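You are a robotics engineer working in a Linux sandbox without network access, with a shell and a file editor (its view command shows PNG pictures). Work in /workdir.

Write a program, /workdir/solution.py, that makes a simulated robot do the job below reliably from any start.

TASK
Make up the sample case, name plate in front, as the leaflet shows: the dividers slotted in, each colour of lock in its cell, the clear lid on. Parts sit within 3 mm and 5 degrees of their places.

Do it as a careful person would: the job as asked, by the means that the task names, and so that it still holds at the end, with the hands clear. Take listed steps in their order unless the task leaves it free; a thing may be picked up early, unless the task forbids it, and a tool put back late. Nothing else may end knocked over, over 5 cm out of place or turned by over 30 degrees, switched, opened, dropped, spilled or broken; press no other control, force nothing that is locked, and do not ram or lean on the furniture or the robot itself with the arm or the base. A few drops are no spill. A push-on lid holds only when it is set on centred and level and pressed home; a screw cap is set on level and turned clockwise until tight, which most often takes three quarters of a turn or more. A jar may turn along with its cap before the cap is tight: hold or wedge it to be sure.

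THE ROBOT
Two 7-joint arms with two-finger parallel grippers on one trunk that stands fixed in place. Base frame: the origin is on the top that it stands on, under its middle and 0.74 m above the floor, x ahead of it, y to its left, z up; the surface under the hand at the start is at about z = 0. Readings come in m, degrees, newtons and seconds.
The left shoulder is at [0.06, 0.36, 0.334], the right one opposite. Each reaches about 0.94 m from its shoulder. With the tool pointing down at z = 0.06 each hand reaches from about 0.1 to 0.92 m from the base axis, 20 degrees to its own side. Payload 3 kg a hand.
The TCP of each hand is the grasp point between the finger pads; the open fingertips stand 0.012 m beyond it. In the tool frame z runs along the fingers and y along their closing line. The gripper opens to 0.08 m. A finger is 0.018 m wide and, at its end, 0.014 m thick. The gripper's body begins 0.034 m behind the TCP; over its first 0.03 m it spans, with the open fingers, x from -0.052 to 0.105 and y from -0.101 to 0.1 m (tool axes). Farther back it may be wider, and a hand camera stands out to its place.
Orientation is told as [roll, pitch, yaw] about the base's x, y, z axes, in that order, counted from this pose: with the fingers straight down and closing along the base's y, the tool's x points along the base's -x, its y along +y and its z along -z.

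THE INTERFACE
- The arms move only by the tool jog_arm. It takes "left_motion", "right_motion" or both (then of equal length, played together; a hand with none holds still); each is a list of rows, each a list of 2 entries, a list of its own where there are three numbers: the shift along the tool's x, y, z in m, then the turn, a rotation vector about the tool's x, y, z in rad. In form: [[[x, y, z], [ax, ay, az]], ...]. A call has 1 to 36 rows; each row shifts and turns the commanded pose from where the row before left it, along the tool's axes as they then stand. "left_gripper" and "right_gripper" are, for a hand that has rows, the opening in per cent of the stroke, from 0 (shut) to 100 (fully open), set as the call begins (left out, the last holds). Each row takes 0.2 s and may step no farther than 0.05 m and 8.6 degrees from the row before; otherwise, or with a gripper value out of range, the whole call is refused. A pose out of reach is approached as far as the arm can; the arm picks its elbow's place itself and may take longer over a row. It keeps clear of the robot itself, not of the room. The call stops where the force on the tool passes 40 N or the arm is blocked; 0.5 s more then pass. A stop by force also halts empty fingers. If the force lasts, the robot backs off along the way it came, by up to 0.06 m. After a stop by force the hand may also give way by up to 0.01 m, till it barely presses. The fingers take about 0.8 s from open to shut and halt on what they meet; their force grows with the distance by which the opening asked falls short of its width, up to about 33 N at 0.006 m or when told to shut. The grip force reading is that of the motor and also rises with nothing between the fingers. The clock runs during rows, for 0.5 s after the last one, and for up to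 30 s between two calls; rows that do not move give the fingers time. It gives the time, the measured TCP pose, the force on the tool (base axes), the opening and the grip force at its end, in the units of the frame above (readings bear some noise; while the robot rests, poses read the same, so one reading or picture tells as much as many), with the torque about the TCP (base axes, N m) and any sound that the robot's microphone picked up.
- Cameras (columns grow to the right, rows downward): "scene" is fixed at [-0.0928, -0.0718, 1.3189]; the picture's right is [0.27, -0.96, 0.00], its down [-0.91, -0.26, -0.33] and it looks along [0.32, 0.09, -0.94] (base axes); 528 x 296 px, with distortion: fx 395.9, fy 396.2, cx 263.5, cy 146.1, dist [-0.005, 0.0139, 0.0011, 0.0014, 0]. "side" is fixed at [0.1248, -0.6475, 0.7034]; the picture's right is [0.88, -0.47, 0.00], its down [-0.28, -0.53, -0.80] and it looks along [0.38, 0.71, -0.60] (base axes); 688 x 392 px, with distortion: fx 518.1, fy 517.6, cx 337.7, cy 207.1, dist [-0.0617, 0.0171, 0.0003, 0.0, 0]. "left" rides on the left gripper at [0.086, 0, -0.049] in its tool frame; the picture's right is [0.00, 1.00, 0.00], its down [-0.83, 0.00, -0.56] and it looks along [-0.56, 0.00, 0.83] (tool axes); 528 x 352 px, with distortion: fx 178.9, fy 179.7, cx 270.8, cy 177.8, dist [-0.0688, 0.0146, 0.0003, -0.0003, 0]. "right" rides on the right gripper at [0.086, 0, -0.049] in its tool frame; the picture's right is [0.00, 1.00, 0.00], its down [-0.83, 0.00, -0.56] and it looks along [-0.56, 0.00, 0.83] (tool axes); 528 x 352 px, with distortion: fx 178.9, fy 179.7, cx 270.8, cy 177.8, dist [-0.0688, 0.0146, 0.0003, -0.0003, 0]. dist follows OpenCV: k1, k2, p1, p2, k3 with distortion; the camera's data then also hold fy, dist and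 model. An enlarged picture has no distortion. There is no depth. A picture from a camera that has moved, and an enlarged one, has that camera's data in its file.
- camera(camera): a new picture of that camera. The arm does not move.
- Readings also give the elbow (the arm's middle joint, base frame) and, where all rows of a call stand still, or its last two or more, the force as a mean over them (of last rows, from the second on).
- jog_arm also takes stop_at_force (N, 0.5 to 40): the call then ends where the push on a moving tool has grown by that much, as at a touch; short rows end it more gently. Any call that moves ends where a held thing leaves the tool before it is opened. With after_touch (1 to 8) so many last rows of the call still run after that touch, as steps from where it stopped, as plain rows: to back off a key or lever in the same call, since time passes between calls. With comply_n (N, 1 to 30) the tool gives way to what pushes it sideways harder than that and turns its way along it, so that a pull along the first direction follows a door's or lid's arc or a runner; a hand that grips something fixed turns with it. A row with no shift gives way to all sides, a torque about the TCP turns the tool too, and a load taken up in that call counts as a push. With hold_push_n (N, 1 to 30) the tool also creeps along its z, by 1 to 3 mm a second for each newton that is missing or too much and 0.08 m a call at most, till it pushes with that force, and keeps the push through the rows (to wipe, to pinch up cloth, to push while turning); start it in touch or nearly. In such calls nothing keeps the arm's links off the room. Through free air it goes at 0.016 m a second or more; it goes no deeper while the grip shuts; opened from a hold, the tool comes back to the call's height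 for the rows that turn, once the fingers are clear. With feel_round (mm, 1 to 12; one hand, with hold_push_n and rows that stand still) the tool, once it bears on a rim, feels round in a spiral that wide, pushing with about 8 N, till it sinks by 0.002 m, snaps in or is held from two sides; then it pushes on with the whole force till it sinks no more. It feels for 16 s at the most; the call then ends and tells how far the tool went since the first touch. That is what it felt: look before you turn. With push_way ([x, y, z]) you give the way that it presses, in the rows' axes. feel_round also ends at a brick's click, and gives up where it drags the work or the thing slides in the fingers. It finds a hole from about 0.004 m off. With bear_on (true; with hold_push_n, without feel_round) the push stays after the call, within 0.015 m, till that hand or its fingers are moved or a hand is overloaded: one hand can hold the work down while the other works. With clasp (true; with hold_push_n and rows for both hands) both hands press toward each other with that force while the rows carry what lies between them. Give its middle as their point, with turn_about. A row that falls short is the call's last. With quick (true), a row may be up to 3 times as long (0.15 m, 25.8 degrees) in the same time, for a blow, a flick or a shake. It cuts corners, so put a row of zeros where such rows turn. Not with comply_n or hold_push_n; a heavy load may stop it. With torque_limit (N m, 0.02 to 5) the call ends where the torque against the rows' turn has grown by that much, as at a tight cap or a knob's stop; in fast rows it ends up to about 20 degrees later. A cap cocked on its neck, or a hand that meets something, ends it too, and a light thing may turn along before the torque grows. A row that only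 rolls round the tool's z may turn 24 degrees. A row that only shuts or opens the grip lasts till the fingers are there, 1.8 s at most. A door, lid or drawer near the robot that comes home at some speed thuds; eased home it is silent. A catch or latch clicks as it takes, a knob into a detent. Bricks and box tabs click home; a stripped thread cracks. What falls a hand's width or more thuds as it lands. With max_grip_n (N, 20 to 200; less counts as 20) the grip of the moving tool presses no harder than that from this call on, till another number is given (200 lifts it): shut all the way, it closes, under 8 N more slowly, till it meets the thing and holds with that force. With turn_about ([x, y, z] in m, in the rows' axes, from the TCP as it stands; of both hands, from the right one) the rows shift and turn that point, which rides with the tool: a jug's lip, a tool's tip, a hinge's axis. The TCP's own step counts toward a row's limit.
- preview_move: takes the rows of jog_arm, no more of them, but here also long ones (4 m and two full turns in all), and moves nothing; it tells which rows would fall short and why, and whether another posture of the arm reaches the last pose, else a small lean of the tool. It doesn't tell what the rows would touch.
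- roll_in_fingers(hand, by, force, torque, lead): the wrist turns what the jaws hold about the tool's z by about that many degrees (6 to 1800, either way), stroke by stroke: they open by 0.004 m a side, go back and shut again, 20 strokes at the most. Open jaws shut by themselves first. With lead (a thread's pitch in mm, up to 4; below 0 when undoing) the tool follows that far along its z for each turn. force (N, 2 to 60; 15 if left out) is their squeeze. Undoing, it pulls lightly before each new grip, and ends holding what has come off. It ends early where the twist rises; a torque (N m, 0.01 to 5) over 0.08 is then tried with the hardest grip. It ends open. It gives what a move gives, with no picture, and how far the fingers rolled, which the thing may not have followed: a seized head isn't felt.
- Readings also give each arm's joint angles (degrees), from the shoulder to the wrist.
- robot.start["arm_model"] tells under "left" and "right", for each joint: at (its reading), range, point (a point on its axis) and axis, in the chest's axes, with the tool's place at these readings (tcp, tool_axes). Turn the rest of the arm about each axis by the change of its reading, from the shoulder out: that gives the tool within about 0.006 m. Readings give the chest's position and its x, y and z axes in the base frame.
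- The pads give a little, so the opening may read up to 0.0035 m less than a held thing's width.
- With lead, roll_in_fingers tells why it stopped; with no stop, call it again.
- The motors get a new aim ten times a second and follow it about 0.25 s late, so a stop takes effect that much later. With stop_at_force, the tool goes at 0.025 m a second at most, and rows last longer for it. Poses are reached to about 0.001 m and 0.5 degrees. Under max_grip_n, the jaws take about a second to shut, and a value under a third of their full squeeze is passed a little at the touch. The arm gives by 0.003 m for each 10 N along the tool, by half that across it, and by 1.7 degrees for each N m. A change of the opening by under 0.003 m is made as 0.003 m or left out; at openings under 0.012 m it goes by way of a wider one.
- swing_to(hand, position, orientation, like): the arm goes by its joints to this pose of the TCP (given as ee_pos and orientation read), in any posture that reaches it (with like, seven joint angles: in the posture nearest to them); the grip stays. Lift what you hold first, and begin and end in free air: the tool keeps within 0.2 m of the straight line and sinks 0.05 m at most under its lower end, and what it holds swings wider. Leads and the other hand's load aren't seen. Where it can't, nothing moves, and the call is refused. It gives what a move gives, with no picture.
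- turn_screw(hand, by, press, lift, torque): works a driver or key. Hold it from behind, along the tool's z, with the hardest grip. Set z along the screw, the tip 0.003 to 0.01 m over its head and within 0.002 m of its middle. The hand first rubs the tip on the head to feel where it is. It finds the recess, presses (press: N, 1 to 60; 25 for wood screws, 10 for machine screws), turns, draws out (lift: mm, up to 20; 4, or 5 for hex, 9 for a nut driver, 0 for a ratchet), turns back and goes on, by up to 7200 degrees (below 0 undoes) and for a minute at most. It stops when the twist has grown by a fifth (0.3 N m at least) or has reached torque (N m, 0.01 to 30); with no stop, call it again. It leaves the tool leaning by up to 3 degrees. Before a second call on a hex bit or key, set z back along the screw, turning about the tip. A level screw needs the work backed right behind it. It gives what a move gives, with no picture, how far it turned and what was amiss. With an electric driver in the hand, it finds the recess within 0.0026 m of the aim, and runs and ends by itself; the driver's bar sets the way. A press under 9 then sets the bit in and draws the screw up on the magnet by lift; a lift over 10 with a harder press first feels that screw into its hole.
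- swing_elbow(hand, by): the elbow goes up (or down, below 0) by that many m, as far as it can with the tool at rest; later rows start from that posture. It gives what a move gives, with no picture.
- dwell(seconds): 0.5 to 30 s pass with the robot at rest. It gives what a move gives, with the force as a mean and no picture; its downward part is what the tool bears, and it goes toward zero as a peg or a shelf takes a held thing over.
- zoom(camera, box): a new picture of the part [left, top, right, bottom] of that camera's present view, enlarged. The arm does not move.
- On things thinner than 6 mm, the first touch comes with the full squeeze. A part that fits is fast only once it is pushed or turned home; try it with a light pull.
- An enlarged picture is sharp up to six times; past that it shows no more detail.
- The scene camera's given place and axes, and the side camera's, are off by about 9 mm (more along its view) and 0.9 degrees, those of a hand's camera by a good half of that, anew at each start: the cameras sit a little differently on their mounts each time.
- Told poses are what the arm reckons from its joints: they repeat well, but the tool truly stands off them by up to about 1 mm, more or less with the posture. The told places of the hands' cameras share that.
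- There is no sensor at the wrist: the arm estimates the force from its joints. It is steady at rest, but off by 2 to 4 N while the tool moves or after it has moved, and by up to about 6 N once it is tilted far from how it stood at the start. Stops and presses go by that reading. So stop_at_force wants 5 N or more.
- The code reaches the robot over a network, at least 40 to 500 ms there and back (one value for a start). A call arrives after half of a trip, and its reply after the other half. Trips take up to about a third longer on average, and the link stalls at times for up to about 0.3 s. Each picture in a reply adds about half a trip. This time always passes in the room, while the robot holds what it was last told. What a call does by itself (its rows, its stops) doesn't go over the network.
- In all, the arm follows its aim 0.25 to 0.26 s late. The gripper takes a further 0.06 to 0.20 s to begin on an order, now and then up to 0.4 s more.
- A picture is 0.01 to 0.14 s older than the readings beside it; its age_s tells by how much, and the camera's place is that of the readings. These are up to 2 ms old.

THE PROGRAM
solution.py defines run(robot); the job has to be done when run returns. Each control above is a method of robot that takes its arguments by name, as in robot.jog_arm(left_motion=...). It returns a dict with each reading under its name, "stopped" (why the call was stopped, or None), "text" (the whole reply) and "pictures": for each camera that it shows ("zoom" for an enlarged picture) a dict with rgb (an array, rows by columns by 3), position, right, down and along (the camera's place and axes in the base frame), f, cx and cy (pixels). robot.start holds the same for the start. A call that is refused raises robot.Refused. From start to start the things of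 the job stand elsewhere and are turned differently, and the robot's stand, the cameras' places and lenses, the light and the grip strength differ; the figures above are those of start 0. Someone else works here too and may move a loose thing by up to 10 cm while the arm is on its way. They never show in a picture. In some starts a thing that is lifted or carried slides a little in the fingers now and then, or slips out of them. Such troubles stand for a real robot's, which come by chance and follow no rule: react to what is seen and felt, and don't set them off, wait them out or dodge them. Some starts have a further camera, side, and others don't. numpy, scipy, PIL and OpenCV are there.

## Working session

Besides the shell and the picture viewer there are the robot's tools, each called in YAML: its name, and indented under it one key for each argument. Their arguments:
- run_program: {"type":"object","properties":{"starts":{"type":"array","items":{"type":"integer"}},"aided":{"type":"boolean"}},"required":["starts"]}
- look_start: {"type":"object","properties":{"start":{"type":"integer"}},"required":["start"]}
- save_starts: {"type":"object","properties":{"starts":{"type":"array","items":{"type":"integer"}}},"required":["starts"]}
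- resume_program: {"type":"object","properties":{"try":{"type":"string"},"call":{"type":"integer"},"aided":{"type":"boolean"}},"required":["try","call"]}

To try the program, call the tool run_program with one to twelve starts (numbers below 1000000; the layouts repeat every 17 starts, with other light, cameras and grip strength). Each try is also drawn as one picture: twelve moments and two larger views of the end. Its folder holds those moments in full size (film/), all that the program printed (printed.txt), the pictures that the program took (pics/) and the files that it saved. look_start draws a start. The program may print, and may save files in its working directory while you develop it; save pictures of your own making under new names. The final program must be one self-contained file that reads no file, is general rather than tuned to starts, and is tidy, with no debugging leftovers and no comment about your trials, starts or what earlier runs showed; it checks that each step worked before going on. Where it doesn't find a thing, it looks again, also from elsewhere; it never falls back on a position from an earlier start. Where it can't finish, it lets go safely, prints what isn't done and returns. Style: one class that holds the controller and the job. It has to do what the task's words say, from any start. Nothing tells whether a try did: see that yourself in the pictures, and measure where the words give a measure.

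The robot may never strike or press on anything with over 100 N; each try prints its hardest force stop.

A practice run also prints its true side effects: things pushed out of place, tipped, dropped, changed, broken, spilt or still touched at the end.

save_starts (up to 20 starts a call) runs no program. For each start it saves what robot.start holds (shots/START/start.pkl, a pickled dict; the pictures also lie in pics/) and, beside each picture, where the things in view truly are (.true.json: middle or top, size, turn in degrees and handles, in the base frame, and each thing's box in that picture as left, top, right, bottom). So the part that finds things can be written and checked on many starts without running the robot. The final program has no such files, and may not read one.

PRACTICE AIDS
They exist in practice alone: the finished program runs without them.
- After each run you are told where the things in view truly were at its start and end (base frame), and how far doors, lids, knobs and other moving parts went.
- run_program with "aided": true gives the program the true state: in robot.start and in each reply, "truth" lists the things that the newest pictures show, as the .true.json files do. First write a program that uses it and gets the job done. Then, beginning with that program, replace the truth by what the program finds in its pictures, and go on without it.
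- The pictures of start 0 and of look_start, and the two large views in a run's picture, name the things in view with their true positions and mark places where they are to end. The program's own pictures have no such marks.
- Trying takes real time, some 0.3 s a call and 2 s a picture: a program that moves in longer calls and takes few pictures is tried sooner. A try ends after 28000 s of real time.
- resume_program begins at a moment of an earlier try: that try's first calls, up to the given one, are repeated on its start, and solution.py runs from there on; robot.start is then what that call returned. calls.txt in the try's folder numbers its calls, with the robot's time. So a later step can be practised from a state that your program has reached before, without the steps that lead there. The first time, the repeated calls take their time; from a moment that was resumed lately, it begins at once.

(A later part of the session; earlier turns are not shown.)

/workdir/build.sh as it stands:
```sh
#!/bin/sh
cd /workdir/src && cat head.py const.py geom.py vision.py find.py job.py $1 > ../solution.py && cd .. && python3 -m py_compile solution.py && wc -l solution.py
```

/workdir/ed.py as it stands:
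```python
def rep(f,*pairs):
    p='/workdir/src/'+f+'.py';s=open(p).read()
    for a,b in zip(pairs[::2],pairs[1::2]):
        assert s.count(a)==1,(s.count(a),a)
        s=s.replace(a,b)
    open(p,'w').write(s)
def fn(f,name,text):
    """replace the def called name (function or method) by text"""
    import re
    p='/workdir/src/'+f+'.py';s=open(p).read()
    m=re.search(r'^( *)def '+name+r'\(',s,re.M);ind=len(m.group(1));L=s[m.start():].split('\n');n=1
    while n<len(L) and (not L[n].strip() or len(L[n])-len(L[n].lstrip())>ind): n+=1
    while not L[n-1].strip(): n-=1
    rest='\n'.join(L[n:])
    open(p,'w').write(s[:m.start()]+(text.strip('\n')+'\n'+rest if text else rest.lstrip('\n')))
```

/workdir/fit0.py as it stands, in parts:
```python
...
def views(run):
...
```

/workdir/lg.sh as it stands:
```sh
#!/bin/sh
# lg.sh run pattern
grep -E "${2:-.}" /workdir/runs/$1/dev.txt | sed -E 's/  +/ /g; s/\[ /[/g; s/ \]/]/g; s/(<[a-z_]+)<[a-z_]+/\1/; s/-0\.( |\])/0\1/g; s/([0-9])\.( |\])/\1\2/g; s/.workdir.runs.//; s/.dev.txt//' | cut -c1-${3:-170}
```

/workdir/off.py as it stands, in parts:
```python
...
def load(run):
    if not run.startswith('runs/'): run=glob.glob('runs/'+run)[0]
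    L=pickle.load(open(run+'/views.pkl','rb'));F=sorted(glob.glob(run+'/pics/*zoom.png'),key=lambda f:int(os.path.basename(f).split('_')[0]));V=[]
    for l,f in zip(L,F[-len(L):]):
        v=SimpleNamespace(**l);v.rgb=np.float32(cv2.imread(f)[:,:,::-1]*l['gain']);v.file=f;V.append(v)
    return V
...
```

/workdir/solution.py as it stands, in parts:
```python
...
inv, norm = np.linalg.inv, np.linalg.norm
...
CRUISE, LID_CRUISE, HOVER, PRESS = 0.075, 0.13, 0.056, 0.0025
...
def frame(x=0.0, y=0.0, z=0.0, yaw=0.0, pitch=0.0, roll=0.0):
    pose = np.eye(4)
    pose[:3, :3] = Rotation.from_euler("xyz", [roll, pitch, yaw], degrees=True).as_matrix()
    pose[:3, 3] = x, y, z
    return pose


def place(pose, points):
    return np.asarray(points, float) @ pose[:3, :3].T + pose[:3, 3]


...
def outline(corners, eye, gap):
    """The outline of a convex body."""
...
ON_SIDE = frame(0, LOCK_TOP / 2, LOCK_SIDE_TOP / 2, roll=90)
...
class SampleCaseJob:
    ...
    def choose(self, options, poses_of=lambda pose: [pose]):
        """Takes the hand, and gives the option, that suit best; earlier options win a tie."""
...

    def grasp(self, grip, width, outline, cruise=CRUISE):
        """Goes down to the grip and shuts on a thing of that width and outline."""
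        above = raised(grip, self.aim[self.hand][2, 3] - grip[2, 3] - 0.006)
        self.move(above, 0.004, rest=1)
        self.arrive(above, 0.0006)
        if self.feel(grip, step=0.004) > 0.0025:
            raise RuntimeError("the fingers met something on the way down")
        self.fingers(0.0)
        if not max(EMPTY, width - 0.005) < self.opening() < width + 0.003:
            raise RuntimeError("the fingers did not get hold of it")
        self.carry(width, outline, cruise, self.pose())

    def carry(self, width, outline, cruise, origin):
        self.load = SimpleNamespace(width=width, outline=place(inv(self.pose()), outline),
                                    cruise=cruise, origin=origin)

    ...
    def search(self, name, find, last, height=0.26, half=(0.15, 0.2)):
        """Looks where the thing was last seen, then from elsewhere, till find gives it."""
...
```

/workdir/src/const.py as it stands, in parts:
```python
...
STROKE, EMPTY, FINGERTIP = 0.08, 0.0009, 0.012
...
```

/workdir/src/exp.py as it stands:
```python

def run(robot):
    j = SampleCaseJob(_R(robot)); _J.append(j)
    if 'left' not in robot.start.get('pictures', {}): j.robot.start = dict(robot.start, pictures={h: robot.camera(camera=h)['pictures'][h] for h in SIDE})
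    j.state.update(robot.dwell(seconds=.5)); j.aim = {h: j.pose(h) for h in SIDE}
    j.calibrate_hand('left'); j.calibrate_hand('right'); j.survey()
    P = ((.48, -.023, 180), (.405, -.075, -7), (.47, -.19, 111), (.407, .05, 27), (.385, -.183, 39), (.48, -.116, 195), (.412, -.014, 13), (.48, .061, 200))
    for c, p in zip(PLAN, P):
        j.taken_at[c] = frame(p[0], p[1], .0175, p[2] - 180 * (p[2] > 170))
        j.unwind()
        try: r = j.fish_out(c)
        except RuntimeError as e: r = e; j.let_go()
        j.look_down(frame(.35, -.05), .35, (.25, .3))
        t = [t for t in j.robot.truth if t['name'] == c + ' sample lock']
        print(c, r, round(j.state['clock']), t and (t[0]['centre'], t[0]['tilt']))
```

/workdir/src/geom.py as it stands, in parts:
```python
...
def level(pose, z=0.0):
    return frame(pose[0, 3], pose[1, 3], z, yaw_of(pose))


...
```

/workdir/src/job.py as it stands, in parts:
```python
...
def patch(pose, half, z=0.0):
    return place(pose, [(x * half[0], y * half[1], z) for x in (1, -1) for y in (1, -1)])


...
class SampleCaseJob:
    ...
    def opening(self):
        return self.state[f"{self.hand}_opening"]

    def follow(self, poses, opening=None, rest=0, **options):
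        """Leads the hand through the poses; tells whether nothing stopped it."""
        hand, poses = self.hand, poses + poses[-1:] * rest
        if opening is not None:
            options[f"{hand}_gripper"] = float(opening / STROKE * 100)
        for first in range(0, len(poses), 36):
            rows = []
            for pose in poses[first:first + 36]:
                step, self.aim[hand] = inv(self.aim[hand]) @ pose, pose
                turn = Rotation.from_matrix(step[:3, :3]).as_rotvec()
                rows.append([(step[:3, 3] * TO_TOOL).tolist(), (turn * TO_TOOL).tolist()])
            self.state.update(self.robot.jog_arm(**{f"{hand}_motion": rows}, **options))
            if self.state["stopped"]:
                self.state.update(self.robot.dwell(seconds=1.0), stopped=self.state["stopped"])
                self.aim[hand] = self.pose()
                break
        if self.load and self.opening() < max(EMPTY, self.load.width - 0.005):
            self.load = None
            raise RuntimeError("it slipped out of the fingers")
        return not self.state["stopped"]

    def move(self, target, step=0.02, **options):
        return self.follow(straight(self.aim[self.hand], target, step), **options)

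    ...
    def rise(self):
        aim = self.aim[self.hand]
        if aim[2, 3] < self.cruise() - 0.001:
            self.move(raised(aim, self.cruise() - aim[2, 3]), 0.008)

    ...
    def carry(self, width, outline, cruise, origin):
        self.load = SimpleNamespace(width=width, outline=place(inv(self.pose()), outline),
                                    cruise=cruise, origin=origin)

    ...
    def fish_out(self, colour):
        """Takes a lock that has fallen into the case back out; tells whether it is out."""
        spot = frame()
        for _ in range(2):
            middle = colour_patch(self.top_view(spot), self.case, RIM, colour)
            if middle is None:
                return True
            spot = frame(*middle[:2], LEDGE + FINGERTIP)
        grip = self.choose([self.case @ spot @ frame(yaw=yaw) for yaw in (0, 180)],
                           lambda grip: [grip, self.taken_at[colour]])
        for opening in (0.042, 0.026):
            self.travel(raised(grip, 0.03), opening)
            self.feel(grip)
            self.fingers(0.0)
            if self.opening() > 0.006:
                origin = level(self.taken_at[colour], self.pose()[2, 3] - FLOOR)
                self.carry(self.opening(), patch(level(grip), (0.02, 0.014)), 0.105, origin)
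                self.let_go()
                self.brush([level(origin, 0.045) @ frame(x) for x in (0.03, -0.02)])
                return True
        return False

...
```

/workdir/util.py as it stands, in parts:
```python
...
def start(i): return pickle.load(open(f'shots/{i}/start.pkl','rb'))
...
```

```bash
cd /workdir && cat src/vision.py src/find.py
```

```text
# ---------------------------------------------------------------- pictures

def project(view, points):
    local = place(inv(view.eye), points)
    return local[..., :2] / np.maximum(local[..., 2:], 1e-3) * view.f + view.centre


def sample(image, pixels, outside=None):
    border = cv2.BORDER_REPLICATE if outside is None else cv2.BORDER_CONSTANT
    return cv2.remap(image, pixels.astype(np.float32), None, cv2.INTER_LINEAR,
                     borderMode=border, borderValue=outside or 0)


def ramp(value, zero, one):
    return np.clip((value - zero) / (one - zero), 0, 1).astype(np.float32)


def table_colour(rgb):
    """The colour of the grey table, which fills much of a wide picture."""
    pixels = cv2.blur(rgb, (5, 5))[::3, ::3].reshape(-1, 3)
    colour = np.median(pixels, 0)
    for limit in (0.25, 0.12, 0.06):
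        shade = pixels / colour
        tint = np.ptp(shade, axis=1) / (shade.max(1) + 1e-3) + (shade.max(1) < 0.5)
        colour = np.median(pixels[tint <= max(limit, np.quantile(tint, 0.1))], 0)
    return colour


def hsv(rgb):
    return cv2.split(cv2.cvtColor(cv2.GaussianBlur(rgb, (0, 0), 0.8), cv2.COLOR_RGB2HSV))


def hidden(points, eye, boxes):
    """Which points the boxes (lowest and highest corner) hide from the eye."""
    boxes = np.asarray(boxes, float)
    ray = (eye - points + 1e-12)[:, None]
    a = (boxes[:, 0] + 2e-4 - points[:, None]) / ray
    b = (boxes[:, 1] - 2e-4 - points[:, None]) / ray
    enter, leave = np.minimum(a, b).max(2), np.maximum(a, b).min(2)
    return ((enter < leave) & (leave > 0) & (enter < 1)).any(1)


def hand_boxes(opening):
    """The fingertips, the fingers above them and the gripper's body."""
    boxes = [[(-0.026, -0.102, 0.036), (0.052, 0.102, 0.13)]]
    for x, inner, outer, low, high in ((0.0095, 0, 0.0147, -FINGERTIP, 0.007),
                                       (0.0105, 0.008, 0.022, 0.007, 0.016),
                                       (0.011, 0.012, 0.036, 0.016, 0.036)):
        for side in (1, -1):
            y = sorted(side * (opening / 2 + np.array([inner, outer])))
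            boxes.append([(-x, y[0], low), (x, y[1], high)])
    return np.array(boxes)


def in_sight(view, points):
    """Which points lie in the picture and behind none of the view's screens."""
    pixels = project(view, points)
    seen = ((pixels > 3) & (pixels < np.array(view.rgb.shape[1::-1]) - 4)).all(1)
    for pose, boxes in view.screens:
        seen &= ~hidden(place(inv(pose), points), place(inv(pose), view.eye[:3, 3]), boxes)
    return seen


# ---------------------------------------------------------------- edge models
# A model gives, for an eye in the thing's frame, rows of a point and the edge's way there.

def stroke(corners, gap=0.005, closed=False):
    corners = np.asarray(corners, float)
    ends = np.roll(corners, -1, 0)
    rows = []
    for a, b in zip(corners, ends if closed else ends[:-1]):
        count = max(1, round(norm(b - a) / gap))
        shares = (np.arange(count)[:, None] + 0.5) / count
        rows.append(np.c_[a + shares * (b - a), np.tile((b - a) / norm(b - a), (count, 1))])
    return np.vstack(rows)


def rectangle(half, z, gap=0.005):
    x, y = half
    return stroke([(x, -y, z), (x, y, z), (-x, y, z), (-x, -y, z)], gap, True)


def circle(x, radius, z, count):
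    turn = np.linspace(0, 2 * np.pi, count, endpoint=False)
    cos, sin = np.cos(turn), np.sin(turn)
    return np.c_[x + radius * cos, radius * sin, 0 * turn + z, -sin, cos, 0 * turn]


def reverse(rows):
    return rows * [1, 1, 1, -1, -1, -1]


def carried(model, pose):
    """The model of a thing that has this pose in another frame."""
    def rows(eye):
        points, ways = np.hsplit(model(place(inv(pose), eye)), 2)
        return np.c_[place(pose, points), ways @ pose[:3, :3].T]

    return rows


def case_walls():
    (x, y), boxes = CASE, []
    for (a, b), top in ((RIM, CASE_TOP), (LINING, LEDGE)):
        boxes += [[(-x, -y, 0), (x, -b, top)], [(-x, b, 0), (x, y, top)],
                  [(-x, -y, 0), (-a, y, top)], [(a, -y, 0), (x, y, top)]]
    return boxes


def case_outline(eye):
    corners = itertools.product((-CASE[0], CASE[0]), (-CASE[1], CASE[1]), (0, CASE_TOP))
    return outline(np.array(list(corners)), eye, 0.005)


def case_model(eye):
    rows = np.vstack([rectangle(CASE, CASE_TOP, 0.005), rectangle(RIM, CASE_TOP, 0.008),
                      rectangle(LINING, LEDGE, 0.008), rectangle(CASE, 0.0005, 0.008)])
    return rows[~hidden(rows[:, :3], eye, case_walls())]


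def lid_model(eye):
    """Both borders of the brass frame."""
    inner = reverse(rectangle(np.subtract(LID, LID_FRAME), LID_TOP))
    return np.vstack([rectangle(LID, LID_TOP), inner])


def divider_top(half):
    """The bright upper face of a divider, but for a border that a narrow side face blurs."""
    cuts = [k * SLOT_PITCH + side for k in (-1, 0, 1) for side in (-0.0033, 0.0033)]
    ends = [-half] + (cuts if half == LONG else []) + [half]
    rows, z = [], STRIP_TOP
    for a, b in zip(ends[::2], ends[1::2]):
        rows += [stroke([(a, -STRIP, z), (b, -STRIP, z)], 0.003),
                 stroke([(b, STRIP, z), (a, STRIP, z)], 0.003),
                 stroke([(b, -0.0005, z), (b, 0.0005, z)], 0.0002 if b == half else 0.001),
                 stroke([(a, 0.0005, z), (a, -0.0005, z)], 0.0002 if a == -half else 0.001)]
    rows = np.vstack(rows)

    def model(eye):
        slant = np.cross(eye - rows[:, :3], rows[:, 3:])[:, 2] / (eye[2] - z)
        return rows[(slant < 0.008) | (slant > 0.15) | (rows[:, 3] == 0)]

    return model


def divider_outline(half):
    corners = np.array(list(itertools.product((-half, half), (-STRIP, STRIP), (0, STRIP_TOP))))
    return lambda eye: outline(corners, eye, 0.001)


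def outline(corners, eye, gap):
    """The outline of a convex body."""
    ahead = (corners.mean(0) - eye) / norm(corners.mean(0) - eye)
    across = np.linalg.svd(ahead[None])[2][1]
    flat = (corners - eye) @ np.c_[across, np.cross(across, ahead)]
    flat /= ((corners - eye) @ ahead)[:, None]
    flat *= norm(corners.mean(0) - eye)
    order = cv2.convexHull((flat * 1000).astype(np.float32), returnPoints=False)[:, 0]
    order = np.r_[order, order[0]]
    run = np.r_[0, np.cumsum(norm(np.diff(flat[order], axis=0), axis=1))]
    at = np.arange(gap / 2, run[-1], gap)
    ways = np.diff(corners[order], axis=0)[np.searchsorted(run, at) - 1]
    points = [np.interp(at, run, column) for column in corners[order].T]
    return np.c_[np.transpose(points), ways / norm(ways, axis=1)[:, None]]


ON_SIDE = frame(0, LOCK_TOP / 2, LOCK_SIDE_TOP / 2, roll=90)


def lock_body(points):
    """Below 1 for points inside the lock's rounded body."""
    x, y, z = np.moveaxis(points, -1, 0)
    width = np.interp(x, LOCK_X, LOCK_HALF_WIDTH, 1e-6, 1e-6)
    height = np.interp(x, LOCK_X, LOCK_HALF_HEIGHT, 1e-6, 1e-6)
    return abs(y / width) ** 3.5 + abs((z - 0.009) / height) ** 3.5


def lock_corners():
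    """Corners of the lock's body and of its plunger."""
    turn = np.linspace(0, 2 * np.pi, 28, endpoint=False)[:, None]
    up = np.sign(np.sin(turn)) * abs(np.sin(turn)) ** (2 / 3.5)
    out = np.sign(np.cos(turn)) * (1 - abs(up) ** 3.5) ** (1 / 3.5)
    body = np.dstack([LOCK_X + 0 * turn, LOCK_HALF_WIDTH * out, 0.009 + LOCK_HALF_HEIGHT * up])
    plunger = [(x, side * y, 0.009 + 0.0052 * z) for side in (1, -1) for z in (-1, 1)
               for x, y in ((0.01, 0.0068), (0.021, 0.0068), (0.023, 0.0055), (0.0237, 0.001))]
    return body.reshape(-1, 3), np.array(plunger)


def lock_model(eye):
    """The outlines of the lock's body and plunger, the plunger's window and the cord hole."""
    body, plunger = lock_corners()
    rim = outline(body, eye, 0.0012)
    rim = rim[~hidden(rim[:, :3] * 2 - eye, eye, [[plunger.min(0), plunger.max(0)]])]
    window = reverse(rectangle((0.0025, 0.0044), 0.0142, 0.002)) + [0.0175, 0, 0, 0, 0, 0]
    nose = np.vstack([outline(plunger, eye, 0.0012), window])
    rays = (eye - nose[:, :3]) / norm(eye - nose[:, :3], axis=1)[:, None]
    passed = nose[:, None, :3] + rays[:, None] * np.linspace(-0.04, 0.04, 81)[:, None]
    hole = reverse(circle(0.003, 0.0045, 0.018, 20))
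    return np.vstack([rim, nose[lock_body(passed).min(1) > 1], hole])


# ---------------------------------------------------------------- fitting models to pictures
# A change of pose is a shift along and a turn about the thing's own x, y and z.

def changed(pose, change):
    step = np.eye(4)
    step[:3, :3] = Rotation.from_rotvec(change[3:], degrees=True).as_matrix()
    step[:3, 3] = change[:3]
    return pose @ step


def drawn(view, model, pose):
    """The model's points in sight, their pixels, normals and motion per change of pose."""
    rows = model(place(inv(pose), view.eye[:3, 3]))
    rows = rows[in_sight(view, place(pose, rows[:, :3]))]
    points = rows[:, :3]
    pixels = project(view, place(pose, points))
    ways = project(view, place(pose, points + 1e-4 * rows[:, 3:])) - pixels
    normals = np.c_[ways[:, 1], -ways[:, 0]] / (norm(ways, axis=1)[:, None] + 1e-12)
    motion = [(project(view, place(changed(pose, change), points)) - pixels) / change.sum()
              for change in np.diag([1e-5] * 3 + [1e-2] * 3)]
    return points, pixels, normals, np.stack(motion, -1)


def pixels_per_mm(view, pose):
    return view.f / max(place(inv(view.eye), pose[:3, 3])[2], 0.03) / 1000


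def nearest_edges(view, pixels, normals, reach, shade=None):
    """How far along each normal the picture has an edge, and whether it has one.

    With a shade (a picture of one channel), only edges at which that rises count.
    """
    steps = np.arange(-reach - 3, reach + 3.01, 0.5)
    lines = pixels[:, None] + steps[:, None] * normals[:, None]
    along = normals[:, None, ::-1] * [1, -1]
    image = view.rgb if shade is None else shade
    profile = np.mean([sample(image, lines + k * along) for k in range(-2, 3)], 0)
    slope = 2 * gaussian_filter1d(profile, 1.6, axis=1, order=1)
    if shade is None:
        slope = np.sqrt((slope ** 2).mean(2)) / (profile.mean((1, 2))[:, None] + 0.15)
    peak = (slope == maximum_filter1d(slope, 3, axis=1)) & (abs(steps) <= reach) & (slope > 0.012)
    merit = peak * np.minimum(slope, 0.15) * np.exp(-(steps / reach) ** 2)
    row, best = np.arange(len(pixels)), np.clip(merit.argmax(1), 1, len(steps) - 2)
    a, b, c = (slope[row, best + k] for k in (-1, 0, 1))
    between = np.clip(0.25 * (a - c) / (a - 2 * b + c - 1e-9), -0.5, 0.5)
    return steps[best] + between, merit.max(1) > 0


def sweep(view, model, pose, spread, shade=None):
    """The pose within the spread at which the model lies best on the picture's edges."""
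    _, pixels, normals, motion = drawn(view, model, pose)
    if len(pixels) < 12:
        return pose
    blur = max(0.8, 0.45 * pixels_per_mm(view, pose))
    image = cv2.GaussianBlur(np.log(view.rgb + 0.15) if shade is None else shade, (0, 0), blur)
    gx, gy = (cv2.Sobel(image, -1, k, 1 - k, ksize=1) * blur for k in (1, 0))
    nx, ny = normals.T
    if shade is None:
        field = np.dstack([(gx * gx).mean(2), (gx * gy).mean(2), (gy * gy).mean(2)])
        weights = np.float32(np.c_[nx * nx, 2 * nx * ny, ny * ny])
    else:
        field, weights = np.dstack([gx, gy]), np.float32(normals)
    speeds = np.quantile(abs(np.einsum("ni,nik->nk", normals, motion)), 0.97, axis=0)
    counts = np.asarray(spread) * speeds / (1.8 * blur)
    while np.prod(2 * np.round(counts) + 1) > 60000:
        counts *= 0.95
    axes = [np.linspace(-s, s, 2 * n + 1) if n else [0] for s, n in zip(spread, map(round, counts))]
    changes = np.array(list(itertools.product(*axes)), np.float32)
    scores = []
    for part in np.array_split(changes, len(changes) // 4000 + 1):
        moved = np.float32(pixels) + np.tensordot(part, np.float32(motion), (1, 2))
        slope = np.maximum(np.einsum("cni,ni->cn", sample(field, moved, 0), weights), 0)
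        slope = np.sqrt(slope) if shade is None else slope
        scores.append((slope / (slope + 0.12)).mean(1))
    return changed(pose, changes[np.concatenate(scores).argmax()].astype(float))


def fit(view, model, pose, spread, shade=None, loose=0):
    """The model's pose in the picture, and the share of its edges found there.

    The pose is sought within the spread; loose adds freedom for the fine fit alone.
    """
    pose = sweep(view, model, pose, spread, shade)
    scale = pixels_per_mm(view, pose)
    stiffness = 1 / (np.add(spread, loose) + 1e-7) ** 2
    close, total, share = max(0.7 if shade is None else 1.1, 0.35 * scale), np.zeros(6), 0.0
    for reach in (1.5, 1.5, 1.2, 1.0, 0.8, 0.8, 0.8):
        _, pixels, normals, motion = drawn(view, model, pose)
        if len(pixels) < 12:
            return pose, 0.0
        offsets, found = nearest_edges(view, pixels, normals, max(2.0, reach * scale), shade)
        slopes = np.einsum("ni,nik->nk", normals, motion)
        change = np.zeros(6)
        for _ in range(4):
            weights = found / (close ** 2 / 2 + (offsets - slopes @ change) ** 2)
            change = np.linalg.solve(slopes.T * weights @ slopes + np.diag(stiffness),
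                                     slopes.T * weights @ offsets - stiffness * total)
        pose, total = changed(pose, change), total + change
        share = np.mean(found & (abs(offsets - slopes @ change) < close))
    return pose, share


def on_table(shift, turn, height=0.0):
    """The spread of a thing that stays level."""
    return np.array([shift, shift, height, 0, 0, turn])


def solve_mount(views, poses):
    """The camera's mount and the case's pose that explain all views, and the worst misfit."""
    marks = np.array([(x * CASE[0], y * CASE[1], CASE_TOP) for x in (1, -1) for y in (1, -1)])
    seen = [project(view, place(pose, marks)) for view, pose in zip(views, poses)]

    def unpack(values):
        return (changed(CAMERA, values[:6] * ([0.001] * 3 + [1] * 3)),
                level(poses[0]) @ frame(*values[6:8] / 1000, yaw=values[8]))

    def misfit(values):
        mount, case = unpack(values)
        tried = [SimpleNamespace(eye=v.hand @ mount, f=v.f, centre=v.centre) for v in views]
        errors = [project(v, place(case, marks)) - pixels for v, pixels in zip(tried, seen)]
        return np.r_[np.ravel(errors), values[:6] * ([0.02] * 3 + [1.0] * 3)]

    result = least_squares(misfit, np.zeros(9))
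    return *unpack(result.x), abs(result.fun[:-6]).max()


# ---------------------------------------------------------------- finding things
# A shade tells for each pixel, from 0 to 1, how much it looks like some material.

def wood(view):
    hue, saturation, _ = hsv(view.rgb)
    return ramp(abs(wrap(hue - 28)), 30, 20) * ramp(saturation, 0.1, 0.3)


def brass(view):
    hue, saturation, _ = hsv(view.rgb)
    return ramp(hue, 30, 35) * ramp(hue, 70, 62) * ramp(saturation, 0.1, 0.4)


def pale(view):
    return np.log(view.rgb.min(2) + 0.15)


def dye(view, colour):
    hue, saturation, value = hsv(view.rgb)
    if colour == "black":
        return ramp(value, 0.7, 0.5) * ramp(saturation, 0.3, 0.2)
    if colour == "white":
        size = int(pixels_per_mm(view, level(view.hand)) * 36) + 1
        ground = cv2.morphologyEx(value, cv2.MORPH_OPEN, np.ones((size, size)))
        return ramp(value / np.maximum(ground, 0.85), 1.1, 1.3) * ramp(saturation, 0.2, 0.12)
    depth = (0.45, 0.7) if colour == "orange" else (0.12, 0.28)
    return ramp(abs(wrap(hue - HUES[colour])), 14, 8) * ramp(saturation * value, *depth)


def plan_view(view, image, around, reach, z, cell):
    """The image as seen from above at the height z, and the place of each of its pixels."""
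    steps = np.arange(-round(reach / cell), round(reach / cell) + 1) * cell
    x, y = np.meshgrid(around[0] + steps, around[1] + steps, indexing="ij")
    points = np.dstack([x, y, 0 * x + z])
    seen = in_sight(view, points.reshape(-1, 3)).reshape(x.shape)
    return sample(image, project(view, points), 0) * seen, points


def scan(view, shade, z, pattern, yaws, cell=0.002, area=None):
    """Scores and poses of the best matches of a pattern of rectangles (sign, x, half sizes)."""
    around, reach = area or view.area
    radius = max(np.hypot(abs(x) + a, b) for _, x, a, b in pattern)
    plan, points = plan_view(view, shade, around, reach + radius, z, cell)
    grid = plan_view(view, shade, (0, 0), radius, 0, cell)[1]
    scores = []
    for yaw in yaws:
        u, v, _ = np.moveaxis(place(frame(yaw=-yaw), grid), -1, 0)
        kernel = 0 * u
        for sign, x, a, b in pattern:
            cover = ramp(np.minimum(a - abs(u - x), b - abs(v)), -cell / 2, cell / 2)
            kernel += cover * (sign - kernel)
        kernel /= np.where(kernel > 0, kernel[kernel > 0].sum(), -kernel[kernel < 0].sum())
        scores.append(cv2.filter2D(plan, -1, np.float32(kernel)))
    turns = np.asarray(yaws)[np.argmax(scores, 0)]
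    scores = np.max(scores, 0) * (abs(points[..., :2] - around[:2]).max(2) <= reach)
    matches = []
    while len(matches) < 8 and scores.max() > 0.2:
        best = np.unravel_index(scores.argmax(), scores.shape)
        matches.append((scores[best], frame(*points[best][:2], yaw=turns[best])))
        scores[norm(points - points[best], axis=2) < 0.7 * radius] = 0
    return matches


def fit_case(view, pose, spread, loose=0):
    """The case's pose, and how well wood ends at the worse of its two pairs of sides."""
    shade = wood(view)
    pose = fit(view, case_outline, pose, spread, shade, loose)[0]
    pose = fit(view, case_model, pose, [0.002, 0.002, 0.004, 0, 0, 0], loose=spread + loose)[0]
    _, pixels, normals, motion = drawn(view, case_outline, pose)
    if len(pixels) < 12:
        return pose, 0.0
    step = normals * max(2.5, 2 * pixels_per_mm(view, pose))
    inside, outside = sample(shade, np.array([pixels + step, pixels - step]))
    weights = np.einsum("ni,nik->nk", normals, motion)[:, :2] ** 2 + 1e-9
    weights /= weights.sum(1, keepdims=True)
    return pose, min((inside > 0.05 + 1.5 * outside) @ weights / np.maximum(weights.sum(0), 15))


def fit_lid(view, pose, spread, loose=0, model=lid_model):
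    pose = sweep(view, model, pose, spread, brass(view))
    yellowness = view.rgb[..., 1] - view.rgb[..., 2]
    return fit(view, model, pose, np.zeros(6), yellowness, np.add(spread, loose))


def fit_held_lid(view, held):
    """The lid's pose in the hand: its knob may swivel and slide between the pads."""
    model = carried(lid_model, held)
    first = best_of(fit_lid(view, view.hand @ frame(pitch=pitch), [0.004, 0, 0.004, 0, 0, 4],
                            [0, 0.0005, 0, 3, 3, 0], model) for pitch in range(-48, 49, 4))
    second = fit_lid(view, first[0], [0.003, 0, 0.003, 5, 2, 3], [0, 0.0005, 0, 0, 0, 0], model)
    pose, share = best_of([first, second])
    return inv(view.hand) @ pose @ held, share


def fit_lock_in_cell(view, cell):
    return best_of(fit(view, lock_model, cell @ frame(yaw=yaw), on_table(0.008, 10))
                   for yaw in (0, -18, 18))


def colour_patch(view, pose, half, colour):
    """The middle, in the pose's frame, of a broad patch of that colour in the case, or None."""
    red, _, blue = cv2.split(cv2.blur(view.rgb, (5, 5)))
    _, saturation, value = hsv(view.rgb)
    grey = (blue > 0.92 * red) & (saturation < 0.4) & ((value > 0.62) == (colour == "white"))
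    shade = dye(view, colour) if colour in HUES else np.float32(grey)
    plan, points = plan_view(view, shade, pose[:2, 3], norm(half), FLOOR + LOCK_TOP, 0.001)
    points = place(inv(pose), points)
    inside = (abs(points[..., :2]) < half).all(2)
    depth = cv2.distanceTransform(np.uint8((plan > 0.3) & inside), cv2.DIST_L2, 3)
    return points[depth > 0.7 * depth.max()].mean(0) if depth.max() > 6 else None


def fit_divider(view, half, pose, spread, loose=0):
    return fit(view, divider_top(half), pose, spread, pale(view), loose)


def best_of(fits):
    return max(fits, key=lambda found: found[1], default=(None, 0.0))


def find_case(view, height):
    pattern = [(-1, 0, 0.086, 0.114), (1, 0, *CASE), (0.2, 0, 0.052, 0.080)]
    matches = [match for yaws in (range(-45, 45, 3), range(45, 135, 3))
               for match in scan(view, wood(view), 0.025, pattern, yaws, 0.003)[:2]]
    return best_of(fit_case(view, pose, on_table(0.025, 8, height)) for _, pose in matches)


def find_lid(view):
    pattern = [(sign, 0, LID[0] + out, LID[1] + out)
               for sign, out in ((-1, 0.006), (1, 0.001), (-1, -0.005), (0, -0.01))]
    matches = scan(view, brass(view), LID_TOP, pattern, np.arange(-90, 90, 2))
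    return best_of(fit_lid(view, pose, on_table(0.006, 3)) for _, pose in matches[:2])


def rack_slot(rack, x):
    return rack @ frame(x, 0, RACK_TOP, 90)


def find_rack(view):
    """The rack with the dividers in it (half length and pose), and how well these fit."""
    pattern = [(-1, 0, 0.070, 0.056), (1, 0, *RACK)]
    fits = []
    for _, rack in scan(view, wood(view), RACK_TOP, pattern, range(-90, 90, 3))[:3]:
        dividers, shares = [], [0.0]
        for x in RACK_SLOTS:
            for half in (LONG, SHORT):
                pose, share = fit_divider(view, half, rack_slot(rack, x), [0.02, 0.01, 0, 0, 0, 8])
                if share > 0.8:
                    dividers.append((half, pose))
                    shares.append(share)
                    break
        fits.append(((rack, dividers), sum(shares)))
    return best_of(fits)


def find_lock(view, colour):
    """The pose and the merit of what looks most like that lock, lying flat or on its side."""
    pattern = [(-1, 0, 0.031, 0.022), (1, -0.0055, 0.018, 0.011), (1, -0.004, 0.013, 0.014),
               (1, 0.017, 0.0065, 0.0068)]
    shade, fits = dye(view, colour), []
    matches = scan(view, shade, 0.01, pattern, range(0, 360, 10))[:5]
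    for (score, pose), (stance, weight) in itertools.product(matches, ((frame(), 1), (ON_SIDE, 0.85))):
        model = carried(lock_model, stance)
        guesses = [fit(view, model, pose @ turn, on_table(0.006, 14), shade)[0]
                   for turn in (frame(), frame(-0.006, yaw=180))]
        pose, share = best_of(fit(view, model, guess, on_table(0.002, 6)) for guess in guesses)
        fits.append((pose @ stance, weight * share * min(1.0, score / 0.55)))
    return best_of(fits)


def find_leaflet(*views):
    """The foot of the leaning leaflets: the nearest long, thin, dark line across the table."""
    pattern = [(-1, 0, 0.014, 0.16), (0, 0.004, 0.007, 0.16), (1, 0, 0.0015, 0.16)]
    matches = []
    for view in views:
        _, saturation, value = hsv(view.rgb)
        line = cv2.morphologyEx(np.log(value + 0.1), cv2.MORPH_BLACKHAT, np.ones((5, 5)))
        plain = cv2.erode(ramp(saturation, 0.25, 0.15) * ramp(value, 0.4, 0.5), np.ones((7, 7)))
        matches += scan(view, ramp(line, 0.01, 0.06) * plain, 0, pattern,
                        np.arange(-12, 12.1, 0.75), area=(view.eye[:2, 3] + [0.2, 0], 0.22))
    best = max([score for score, _ in matches], default=0)
    return min([pose for score, pose in matches if score > max(0.35, 0.75 * best)],
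               key=lambda pose: pose[0, 3], default=None)


def plate_seen(view, case):
    """How much brass shows in the middle of the wall that the pose takes for the front."""
    if place(inv(case), view.eye[:3, 3])[0] > -CASE[0] - 0.01:
        return 0.0
    y, z = np.meshgrid(np.linspace(-0.018, 0.018, 19), np.linspace(0.008, 0.03, 12))
    pixels = project(view, place(case, np.dstack([0 * y - CASE[0] - 0.001, y, z])))
    return float(sample(brass(view), pixels, 0).mean())


def things_round(view, lock):
    """Points on whatever stands near a lock, from a picture taken straight above it."""
    _, saturation, value = hsv(view.rgb)
    taken = (saturation > 0.3) | (value < 0.5) | (dye(view, "white") > 0.6)
    plan, points = plan_view(view, np.float32(taken), lock[:2, 3], 0.085, 0.009, 0.001)
    x, y, _ = np.moveaxis(place(inv(lock), points), -1, 0)
    taken = np.uint8((plan > 0.5) & ((abs(x) > 0.027) | (abs(y) > 0.0175)))
    taken = cv2.morphologyEx(taken, cv2.MORPH_OPEN, np.ones((3, 3)))
    border = taken > cv2.erode(taken, np.ones((3, 3)))
    return np.vstack([points[border][::2], points[::6, ::6][taken[::6, ::6] > 0]]) + [0, 0, 0.006]
```

```bash
cd /workdir && python3 - <<'E'
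from ed import *
rep('job','''        if self.load and self.opening() < max(EMPTY, self.load.width - 0.005):
            self.load = None
            raise RuntimeError("it slipped out of the fingers")
        return not self.state["stopped"]
''','''        if self.load and self.opening() < max(EMPTY, self.load.width - 0.005):
            self.state.update(self.robot.dwell(seconds=1.0))
            self.load.width = 0.0
            self.load = self.load if self.opening() > EMPTY else None
            raise RuntimeError(f"it slipped {'in' if self.load else 'out of'} the fingers")
        return not self.state["stopped"]
''',
'''                self.carry(self.opening(), patch(level(grip), (0.02, 0.014)), 0.105, origin)
''','''                self.carry(0.0, patch(level(grip), (0.02, 0.014)), 0.105, origin)
''',
'''                return True
        return False

    def lay_lock''','''                return True
            self.rise()
        return False

    def lay_lock''')
E
./build.sh "dev.py exp.py"; ./lg.sh 033_start88 'STOP' 260 | head -30; ls runs | tail -5
```

```text
1614 solution.py
[11 t901] STOP follow<move stopped in row 11 (right hand): the force on the tool changed by as much as was asked; the commanded pose now [0.3035, -0.0995, 0.0497] [1.0, -0.5, 2.3] 0.0418
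[11 t906] STOP follow<move stopped in row 3 (right hand): the force on the tool changed by as much as was asked; the commanded pose now l [0.3035, -0.0995, 0.0496] [0.2, -0.8, 1.6] 0.042
[11 t913] STOP follow<move stopped in row 11 (right hand): the force on the tool changed by as much as was asked; the commanded pose now [0.3034, -0.0995, 0.0497] [0.9, -0.8, 0.8] 0.026
[11 t918] STOP follow<move stopped in row 2 (right hand): the force on the tool changed by as much as was asked; the commanded pose now l [0.3033, -0.0998, 0.0497] [0.4, -0.6, 1.0] 0.026
[14 t944] STOP follow<move stopped in row 10 (right hand): the force on the tool changed by as much as was asked; the commanded pose now [0.312, -0.0501, 0.054] [0.6, -0.4, 1.7] 0.0423
[14 t948] STOP follow<move stopped in row 3 (right hand): the force on the tool changed by as much as was asked; the commanded pose now l [0.3123, -0.0499, 0.0538] [1.5, 0.0, 2.6] 0.0423
[17 t981] STOP follow<move stopped in row 9 (right hand): the force on the tool changed by as much as was asked; the commanded pose now l [0.2919, -0.0099, 0.0519] [0.3, -0.9, 1.4] 0.0421
[17 t985] STOP follow<move stopped in row 3 (right hand): the force on the tool changed by as much as was asked; the commanded pose now l [0.292, -0.009, 0.0499] [1.4, -0.7, 2.6] 0.0421
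[17 t988] STOP follow<move stopped in row 3 (right hand): the force on the tool changed by as much as was asked; the commanded pose now l [0.2916, -0.0093, 0.0483] [1.2, -1.8, 2.0] 0.0421
[17 t1002] STOP follow<move stopped in row 6 (right hand): the force on the tool changed by as much as was asked; the commanded pose now l [0.4593, -0.1614, 0.0496] [0.6, -0.5, 2.1] 0.0127
[17 t1006] STOP follow<move stopped in row 2 (right hand): the force on the tool changed by as much as was asked; the commanded pose now l [0.4597, -0.1623, 0.0495] [0.0, -0.1, 1.7] 0.0127
[20 t1035] STOP follow<move stopped in row 11 (right hand): the force on the tool changed by as much as was asked; the commanded pose now [0.2715, 0.0364, 0.0495] [-0.6, -0.6, 1.7] 0.0417
[20 t1040] STOP follow<move stopped in row 3 (right hand): the force on the tool changed by as much as was asked; the commanded pose now l [0.2705, 0.0363, 0.0498] [0.5, -0.2, 1.8] 0.0415
[23 t1093] STOP follow<move stopped in row 11 (right hand): the force on the tool changed by as much as was asked; the commanded pose now [0.246, -0.11, 0.0497] [1.2, 1.2, 1.2] 0.0418
[23 t1098] STOP follow<move stopped in row 3 (right hand): the force on the tool changed by as much as was asked; the commanded pose now l [0.246, -0.11, 0.0497] [0.1, 0.4, 0.2] 0.0418
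[23 t1105] STOP follow<move stopped in row 11 (right hand): the force on the tool changed by as much as was asked; the commanded pose now [0.2458, -0.1099, 0.0498] [0.4, -1.4, 1.7] 0.026
[23 t1109] STOP follow<move stopped in row 2 (right hand): the force on the tool changed by as much as was asked; the commanded pose now l [0.2459, -0.1097, 0.0498] [0.3, -1.1, 1.0] 0.026
[28 t1146] STOP follow<fingers stopped in row 1 (right hand): the force on the tool passed its limit at 40 N (the readings are from after the [0.237, -0.0635, 0.0454] [-0.6, -0.7, 2.1] 0.0001
[28 t1154] STOP follow<fingers stopped in row 1 (right hand): the force on the tool passed its limit at 40 N (the readings are from after the [0.2371, -0.0632, 0.0448] [-0.6, -0.8, 1.7] 0.0
[31 t1178] STOP follow<move stopped in row 5 (right hand): the force on the tool changed by as much as was asked; the commanded pose now l [0.2408, -0.0023, 0.0653] [-0.2, -0.4, 2.4] 0.0417
[31 t1182] STOP follow<move stopped in row 3 (right hand): the force on the tool changed by as much as was asked; the commanded pose now l [0.2411, -0.0018, 0.0651] [0.1, 0.5, 1.8] 0.0417
[31 t1188] STOP follow<move stopped in row 5 (right hand): the force on the tool changed by as much as was asked; the commanded pose now l [0.2405, -0.0022, 0.0649] [-0.3, 0.4, 3.0] 0.026
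[31 t1192] STOP follow<move stopped in row 3 (right hand): the force on the tool changed by as much as was asked; the commanded pose now l [0.2407, -0.002, 0.0649] [0.8, 0.6, 2.5] 0.026
[34 t1218] STOP follow<move stopped in row 10 (right hand): the force on the tool changed by as much as was asked; the commanded pose now [0.2384, 0.0307, 0.054] [1.1, 0.6, 2.1] 0.0417
[34 t1222] STOP follow<move stopped in row 3 (right hand): the force on the tool changed by as much as was asked; the commanded pose now l [0.239, 0.0311, 0.0541] [1.0, 1.3, 1.2] 0.0417
031_start87
031_start88
031_start89
032_start88
033_start88
```

resume_program:
  try: "032_start88"
  call: 284
  aided: true

```text
start 88: the program ran to its end; ended at 1293 s after 217 calls; force stops 1, the hardest at 40 N; side effects: none; picture: runs/034_start88/film.png
truly, at the start (base frame, m): sample case middle [0.27, -0.037, 0.019], turned -84.0 degrees; long divider middle [0.49, 0.22, 0.017], turned -91.0 degrees; short divider middle [0.394, 0.222, 0.017], turned -91.0 degrees; short divider middle [0.426, 0.221, 0.017], turned -91.0 degrees; short divider middle [0.458, 0.22, 0.017], turned -91.0 degrees; red sample lock middle [0.493, -0.023, 0.009], turned -93.0 degrees; orange sample lock middle [0.405, -0.075, 0.009], turned -97.0 degrees; yellow sample lock middle [0.489, -0.19, 0.009], turned 21.0 degrees; green sample lock middle [0.407, 0.05, 0.009], turned -63.0 degrees; blue sample lock middle [0.385, -0.183, 0.009], turned -51.0 degrees; purple sample lock middle [0.493, -0.116, 0.009], turned -75.0 degrees; white sample lock middle [0.412, -0.014, 0.009], turned -77.0 degrees; black sample lock middle [0.485, 0.061, 0.009], turned -69.0 degrees; clear case lid middle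 [0.287, 0.189, 0.012], turned -86.0 degrees; sample leaflet middle [0.641, 0.076, 0.133], turned -90.0 degrees; large spring middle [0.43, -0.283, 0.021], turned -90.0 degrees
truly, at the end (base frame, m): sample case middle [0.27, -0.037, 0.019], turned -84.0 degrees; long divider middle [0.271, -0.037, 0.018], turned -84.0 degrees; short divider middle [0.266, 0.008, 0.018], turned -174.0 degrees; short divider middle [0.27, -0.036, 0.018], turned -174.0 degrees; short divider middle [0.275, -0.081, 0.018], turned -174.0 degrees; red sample lock middle [0.307, -0.102, 0.02], turned 157.0 degrees; orange sample lock middle [0.3, -0.055, 0.015], turned -73.0 degrees; yellow sample lock middle [0.483, -0.225, 0.009], turned 21.0 degrees; green sample lock middle [0.399, 0.046, 0.009], turned -64.0 degrees; blue sample lock middle [0.25, -0.111, 0.018], turned 106.0 degrees; purple sample lock middle [0.24, -0.054, 0.02], turned -88.0 degrees; white sample lock middle [0.247, -0.008, 0.026], turned -156.0 degrees; black sample lock middle [0.499, 0.071, 0.009], turned -69.0 degrees; clear case lid middle [0.287, 0.189, 0.012], turned -86.0 degrees; sample leaflet middle [0.641, 0.076, 0.133], turned -90.0 degrees; large spring middle [0.43, -0.467, 0.021], turned -90.0 degrees
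red False 926 ([0.307, -0.102, 0.02], 90)
orange False 966 ([0.3, -0.055, 0.015], 180)
yellow True 1030 ([0.483, -0.225, 0.009], 180)
green True 1088 ([0.399, 0.046, 0.009], 0)
blue False 1148 ([0.249, -0.111, 0.018], 151)
purple False 1190 ([0.24, -0.054, 0.02], 56)
white False 1235 ([0.247, -0.008, 0.026], 92)
black True 1293 ([0.499, 0.071, 0.009], 0)
```

```bash
cd /workdir && python3 - <<'E'
import pickle
for r in ('031_start88','032_start88'):
    V=pickle.load(open(f'runs/{r}/views.pkl','rb'))
    last=None
    for i,v in enumerate(V):
        for t in v['truth'] or []:
            if 'spring' in t['name'] and t['centre']!=last:
                last=t['centre'];print(r,i,v['tag'],v['side'],last)
E
```

```text
031_start88 0 look_down<search<calibrate left [0.43, -0.467, 0.021]
031_start88 3 calibrate<calibrate_hand<attempt left [0.43, -0.283, 0.021]
031_start88 44 look_down<search<free_lock right [0.43, -0.329, 0.021]
031_start88 45 look_down<search<free_lock right [0.43, -0.283, 0.021]
031_start88 45 look_down<search<free_lock right [0.43, -0.329, 0.021]
031_start88 46 fetch_lock<lay_lock<attempt right [0.43, -0.283, 0.021]
031_start88 46 fetch_lock<lay_lock<attempt right [0.43, -0.329, 0.021]
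031_start88 47 hover_at_case<lay_lock<attempt right [0.43, -0.283, 0.021]
031_start88 57 look_down<search<free_lock right [0.43, -0.329, 0.021]
031_start88 58 fetch_lock<lay_lock<attempt right [0.43, -0.283, 0.021]
031_start88 63 look_down<search<free_lock right [0.43, -0.329, 0.021]
031_start88 64 fetch_lock<lay_lock<attempt right [0.43, -0.283, 0.021]
031_start88 64 fetch_lock<lay_lock<attempt right [0.43, -0.329, 0.021]
031_start88 79 look_down<inspect<top_view right [0.43, -0.283, 0.021]
031_start88 105 look_down<search<close_lid left [0.43, -0.467, 0.021]
031_start88 107 hover_at_case<put_lid<close_lid left [0.43, -0.283, 0.021]
032_start88 0 look_down<search<calibrate left [0.43, -0.467, 0.021]
032_start88 3 calibrate<calibrate_hand left [0.43, -0.283, 0.021]
032_start88 16 look_down<search<free_lock right [0.43, -0.329, 0.021]
032_start88 17 look_down<search<free_lock right [0.43, -0.283, 0.021]
032_start88 17 look_down<search<free_lock right [0.43, -0.329, 0.021]
032_start88 18 fetch_lock right [0.43, -0.283, 0.021]
032_start88 18 fetch_lock right [0.43, -0.329, 0.021]
032_start88 19 look_down<inspect<top_view right [0.43, -0.283, 0.021]
032_start88 23 look_down<search<free_lock right [0.43, -0.329, 0.021]
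032_start88 24 fetch_lock right [0.43, -0.283, 0.021]
032_start88 26 look_down<search<free_lock right [0.43, -0.329, 0.021]
032_start88 27 fetch_lock right [0.43, -0.283, 0.021]
032_start88 27 fetch_lock right [0.43, -0.329, 0.021]
032_start88 28 look_down<inspect<top_view right [0.43, -0.283, 0.021]
```

```bash
cd /workdir && ./build.sh && awk 'length>100{print FILENAME": "FNR": "length": "$0}' src/{head,const,geom,vision,find,job}.py; python3 -m pyflakes solution.py 2>&1 | head; python3 - <<'E'
import ast,re,collections
s=open('/workdir/solution.py').read();t=ast.parse(s)
names=collections.Counter(re.findall(r'\w+',s))
for n in ast.walk(t):
    if isinstance(n,ast.FunctionDef):
        if names[n.name]<2: print('unused fn',n.name)
        st={x.id for x in ast.walk(n) if isinstance(x,ast.Name) and isinstance(x.ctx,ast.Store)}|{a.arg for a in n.args.args}
        ld={x.id for x in ast.walk(n) if isinstance(x,ast.Name) and isinstance(x.ctx,ast.Load)}
        if st-ld-{'_'}: print(n.name,'unused',st-ld-{'_'})
for n in t.body:
    if isinstance(n,ast.Assign):
        for x in ast.walk(n):
            if isinstance(x,ast.Name) and isinstance(x.ctx,ast.Store) and names[x.id]<2: print('unused const',x.id)
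top={n.name for n in t.body if isinstance(n,ast.FunctionDef)}
for n in ast.walk(t):
    if isinstance(n,ast.FunctionDef):
        st={x.id for x in ast.walk(n) if isinstance(x,ast.Name) and isinstance(x.ctx,ast.Store)}|{a.arg for a in n.args.args}
        if st&top: print('shadow',n.name,st&top)
E
```

```text
1511 solution.py
src/find.py: 163: 103:     for (score, pose), (stance, weight) in itertools.product(matches, ((frame(), 1), (ON_SIDE, 0.85))):
src/job.py: 456: 101:             hold = self.choose(walls, lambda wall: [path[k] @ wall for k in (0, len(path) // 2, -1)])
python3.13: No module named pyflakes
lid_model unused {'eye'}
unused fn __init__
shadow stroke {'gap'}
shadow rectangle {'gap'}
shadow outline {'run', 'gap'}
shadow plan_view {'cell'}
shadow scan {'cell'}
shadow fit_lock_in_cell {'cell'}
shadow grasp {'outline'}
shadow carry {'outline'}
```

```bash
cd /workdir && python3 - <<'E'
from ed import *
import re
def ren(f,name,a,b):
    p='/workdir/src/'+f+'.py';s=open(p).read()
    m=re.search(r'^( *)def '+name+r'\(',s,re.M);ind=len(m.group(1));L=s[m.start():].split('\n');n=1
    while n<len(L) and (not L[n].strip() or len(L[n])-len(L[n].lstrip())>ind): n+=1
    body=re.sub(r'\b'+a+r'\b',b,'\n'.join(L[:n]))
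    open(p,'w').write(s[:m.start()]+body+'\n'+'\n'.join(L[n:]))
for n in ('stroke','rectangle','outline'): ren('vision',n,'gap','spacing')
ren('vision','outline','run','length')
ren('find','plan_view','cell','grain');ren('find','scan','cell','grain');ren('find','fit_lock_in_cell','cell','goal')
rep('job','''    def grasp(self, grip, width, outline, cruise=CRUISE):
        """Goes down to the grip and shuts on a thing of that width and outline."""''','''    def grasp(self, grip, width, corners, cruise=CRUISE):
        """Goes down to the grip and shuts on a thing of that width, with those corners."""''',
'self.carry(width, outline, cruise, self.pose())','self.carry(width, corners, cruise, self.pose())',
'def carry(self, width, outline, cruise, origin):','def carry(self, width, corners, cruise, origin):',
'outline=place(inv(self.pose()), outline),','outline=place(inv(self.pose()), corners),',
'''            hold = self.choose(walls, lambda wall: [path[k] @ wall for k in (0, len(path) // 2, -1)])
''','''            stages = path[0], path[len(path) // 2], path[-1]
            hold = self.choose(walls, lambda wall: [stage @ wall for stage in stages])
''')
rep('find','''    for (score, pose), (stance, weight) in itertools.product(matches, ((frame(), 1), (ON_SIDE, 0.85))):
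''','''    stances = (frame(), 1.0), (ON_SIDE, 0.85)
    for (score, pose), (stance, weight) in itertools.product(matches, stances):
''')
E
./build.sh && awk 'length>100{print FILENAME": "FNR": "length": "$0}' solution.py; grep -n "spacing\|grain\|length" solution.py; grep -n "#" solution.py | grep -v -- "-----"
```

```text
1513 solution.py
200:def stroke(corners, spacing=0.005, closed=False):
205:        count = max(1, round(norm(b - a) / spacing))
211:def rectangle(half, z, spacing=0.005):
213:    return stroke([(x, -y, z), (x, y, z), (-x, y, z), (-x, -y, z)], spacing, True)
284:def outline(corners, eye, spacing):
293:    length = np.r_[0, np.cumsum(norm(np.diff(flat[order], axis=0), axis=1))]
294:    at = np.arange(spacing / 2, length[-1], spacing)
295:    ways = np.diff(corners[order], axis=0)[np.searchsorted(length, at) - 1]
296:    points = [np.interp(at, length, column) for column in corners[order].T]
490:def plan_view(view, image, around, reach, z, grain):
492:    steps = np.arange(-round(reach / grain), round(reach / grain) + 1) * grain
499:def scan(view, shade, z, pattern, yaws, grain=0.002, area=None):
503:    plan, points = plan_view(view, shade, around, reach + radius, z, grain)
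504:    grid = plan_view(view, shade, (0, 0), radius, 0, grain)[1]
510:            cover = ramp(np.minimum(a - abs(u - x), b - abs(v)), -grain / 2, grain / 2)
600:    """The rack with the dividers in it (half length and pose), and how well these fit."""
675:    """Half the length and the pose of a divider: the long one, then the short ones."""
1074:        """The rack's dividers, if one of that half length is among them."""
22:# The robot.
31:# The parts, as half sizes and heights.
47:# What the leaflet shows, as seen from the name plate: the back row, then the front row.
50:# The leaflets lean back behind the parts, and a wall stands behind them.
53:# How the hands work.
198:# A model gives, for an eye in the thing's frame, rows of a point and the edge's way there.
336:# A change of pose is a shift along and a turn about the thing's own x, y and z.
462:# A shade tells for each pixel, from 0 to 1, how much it looks like some material.
```

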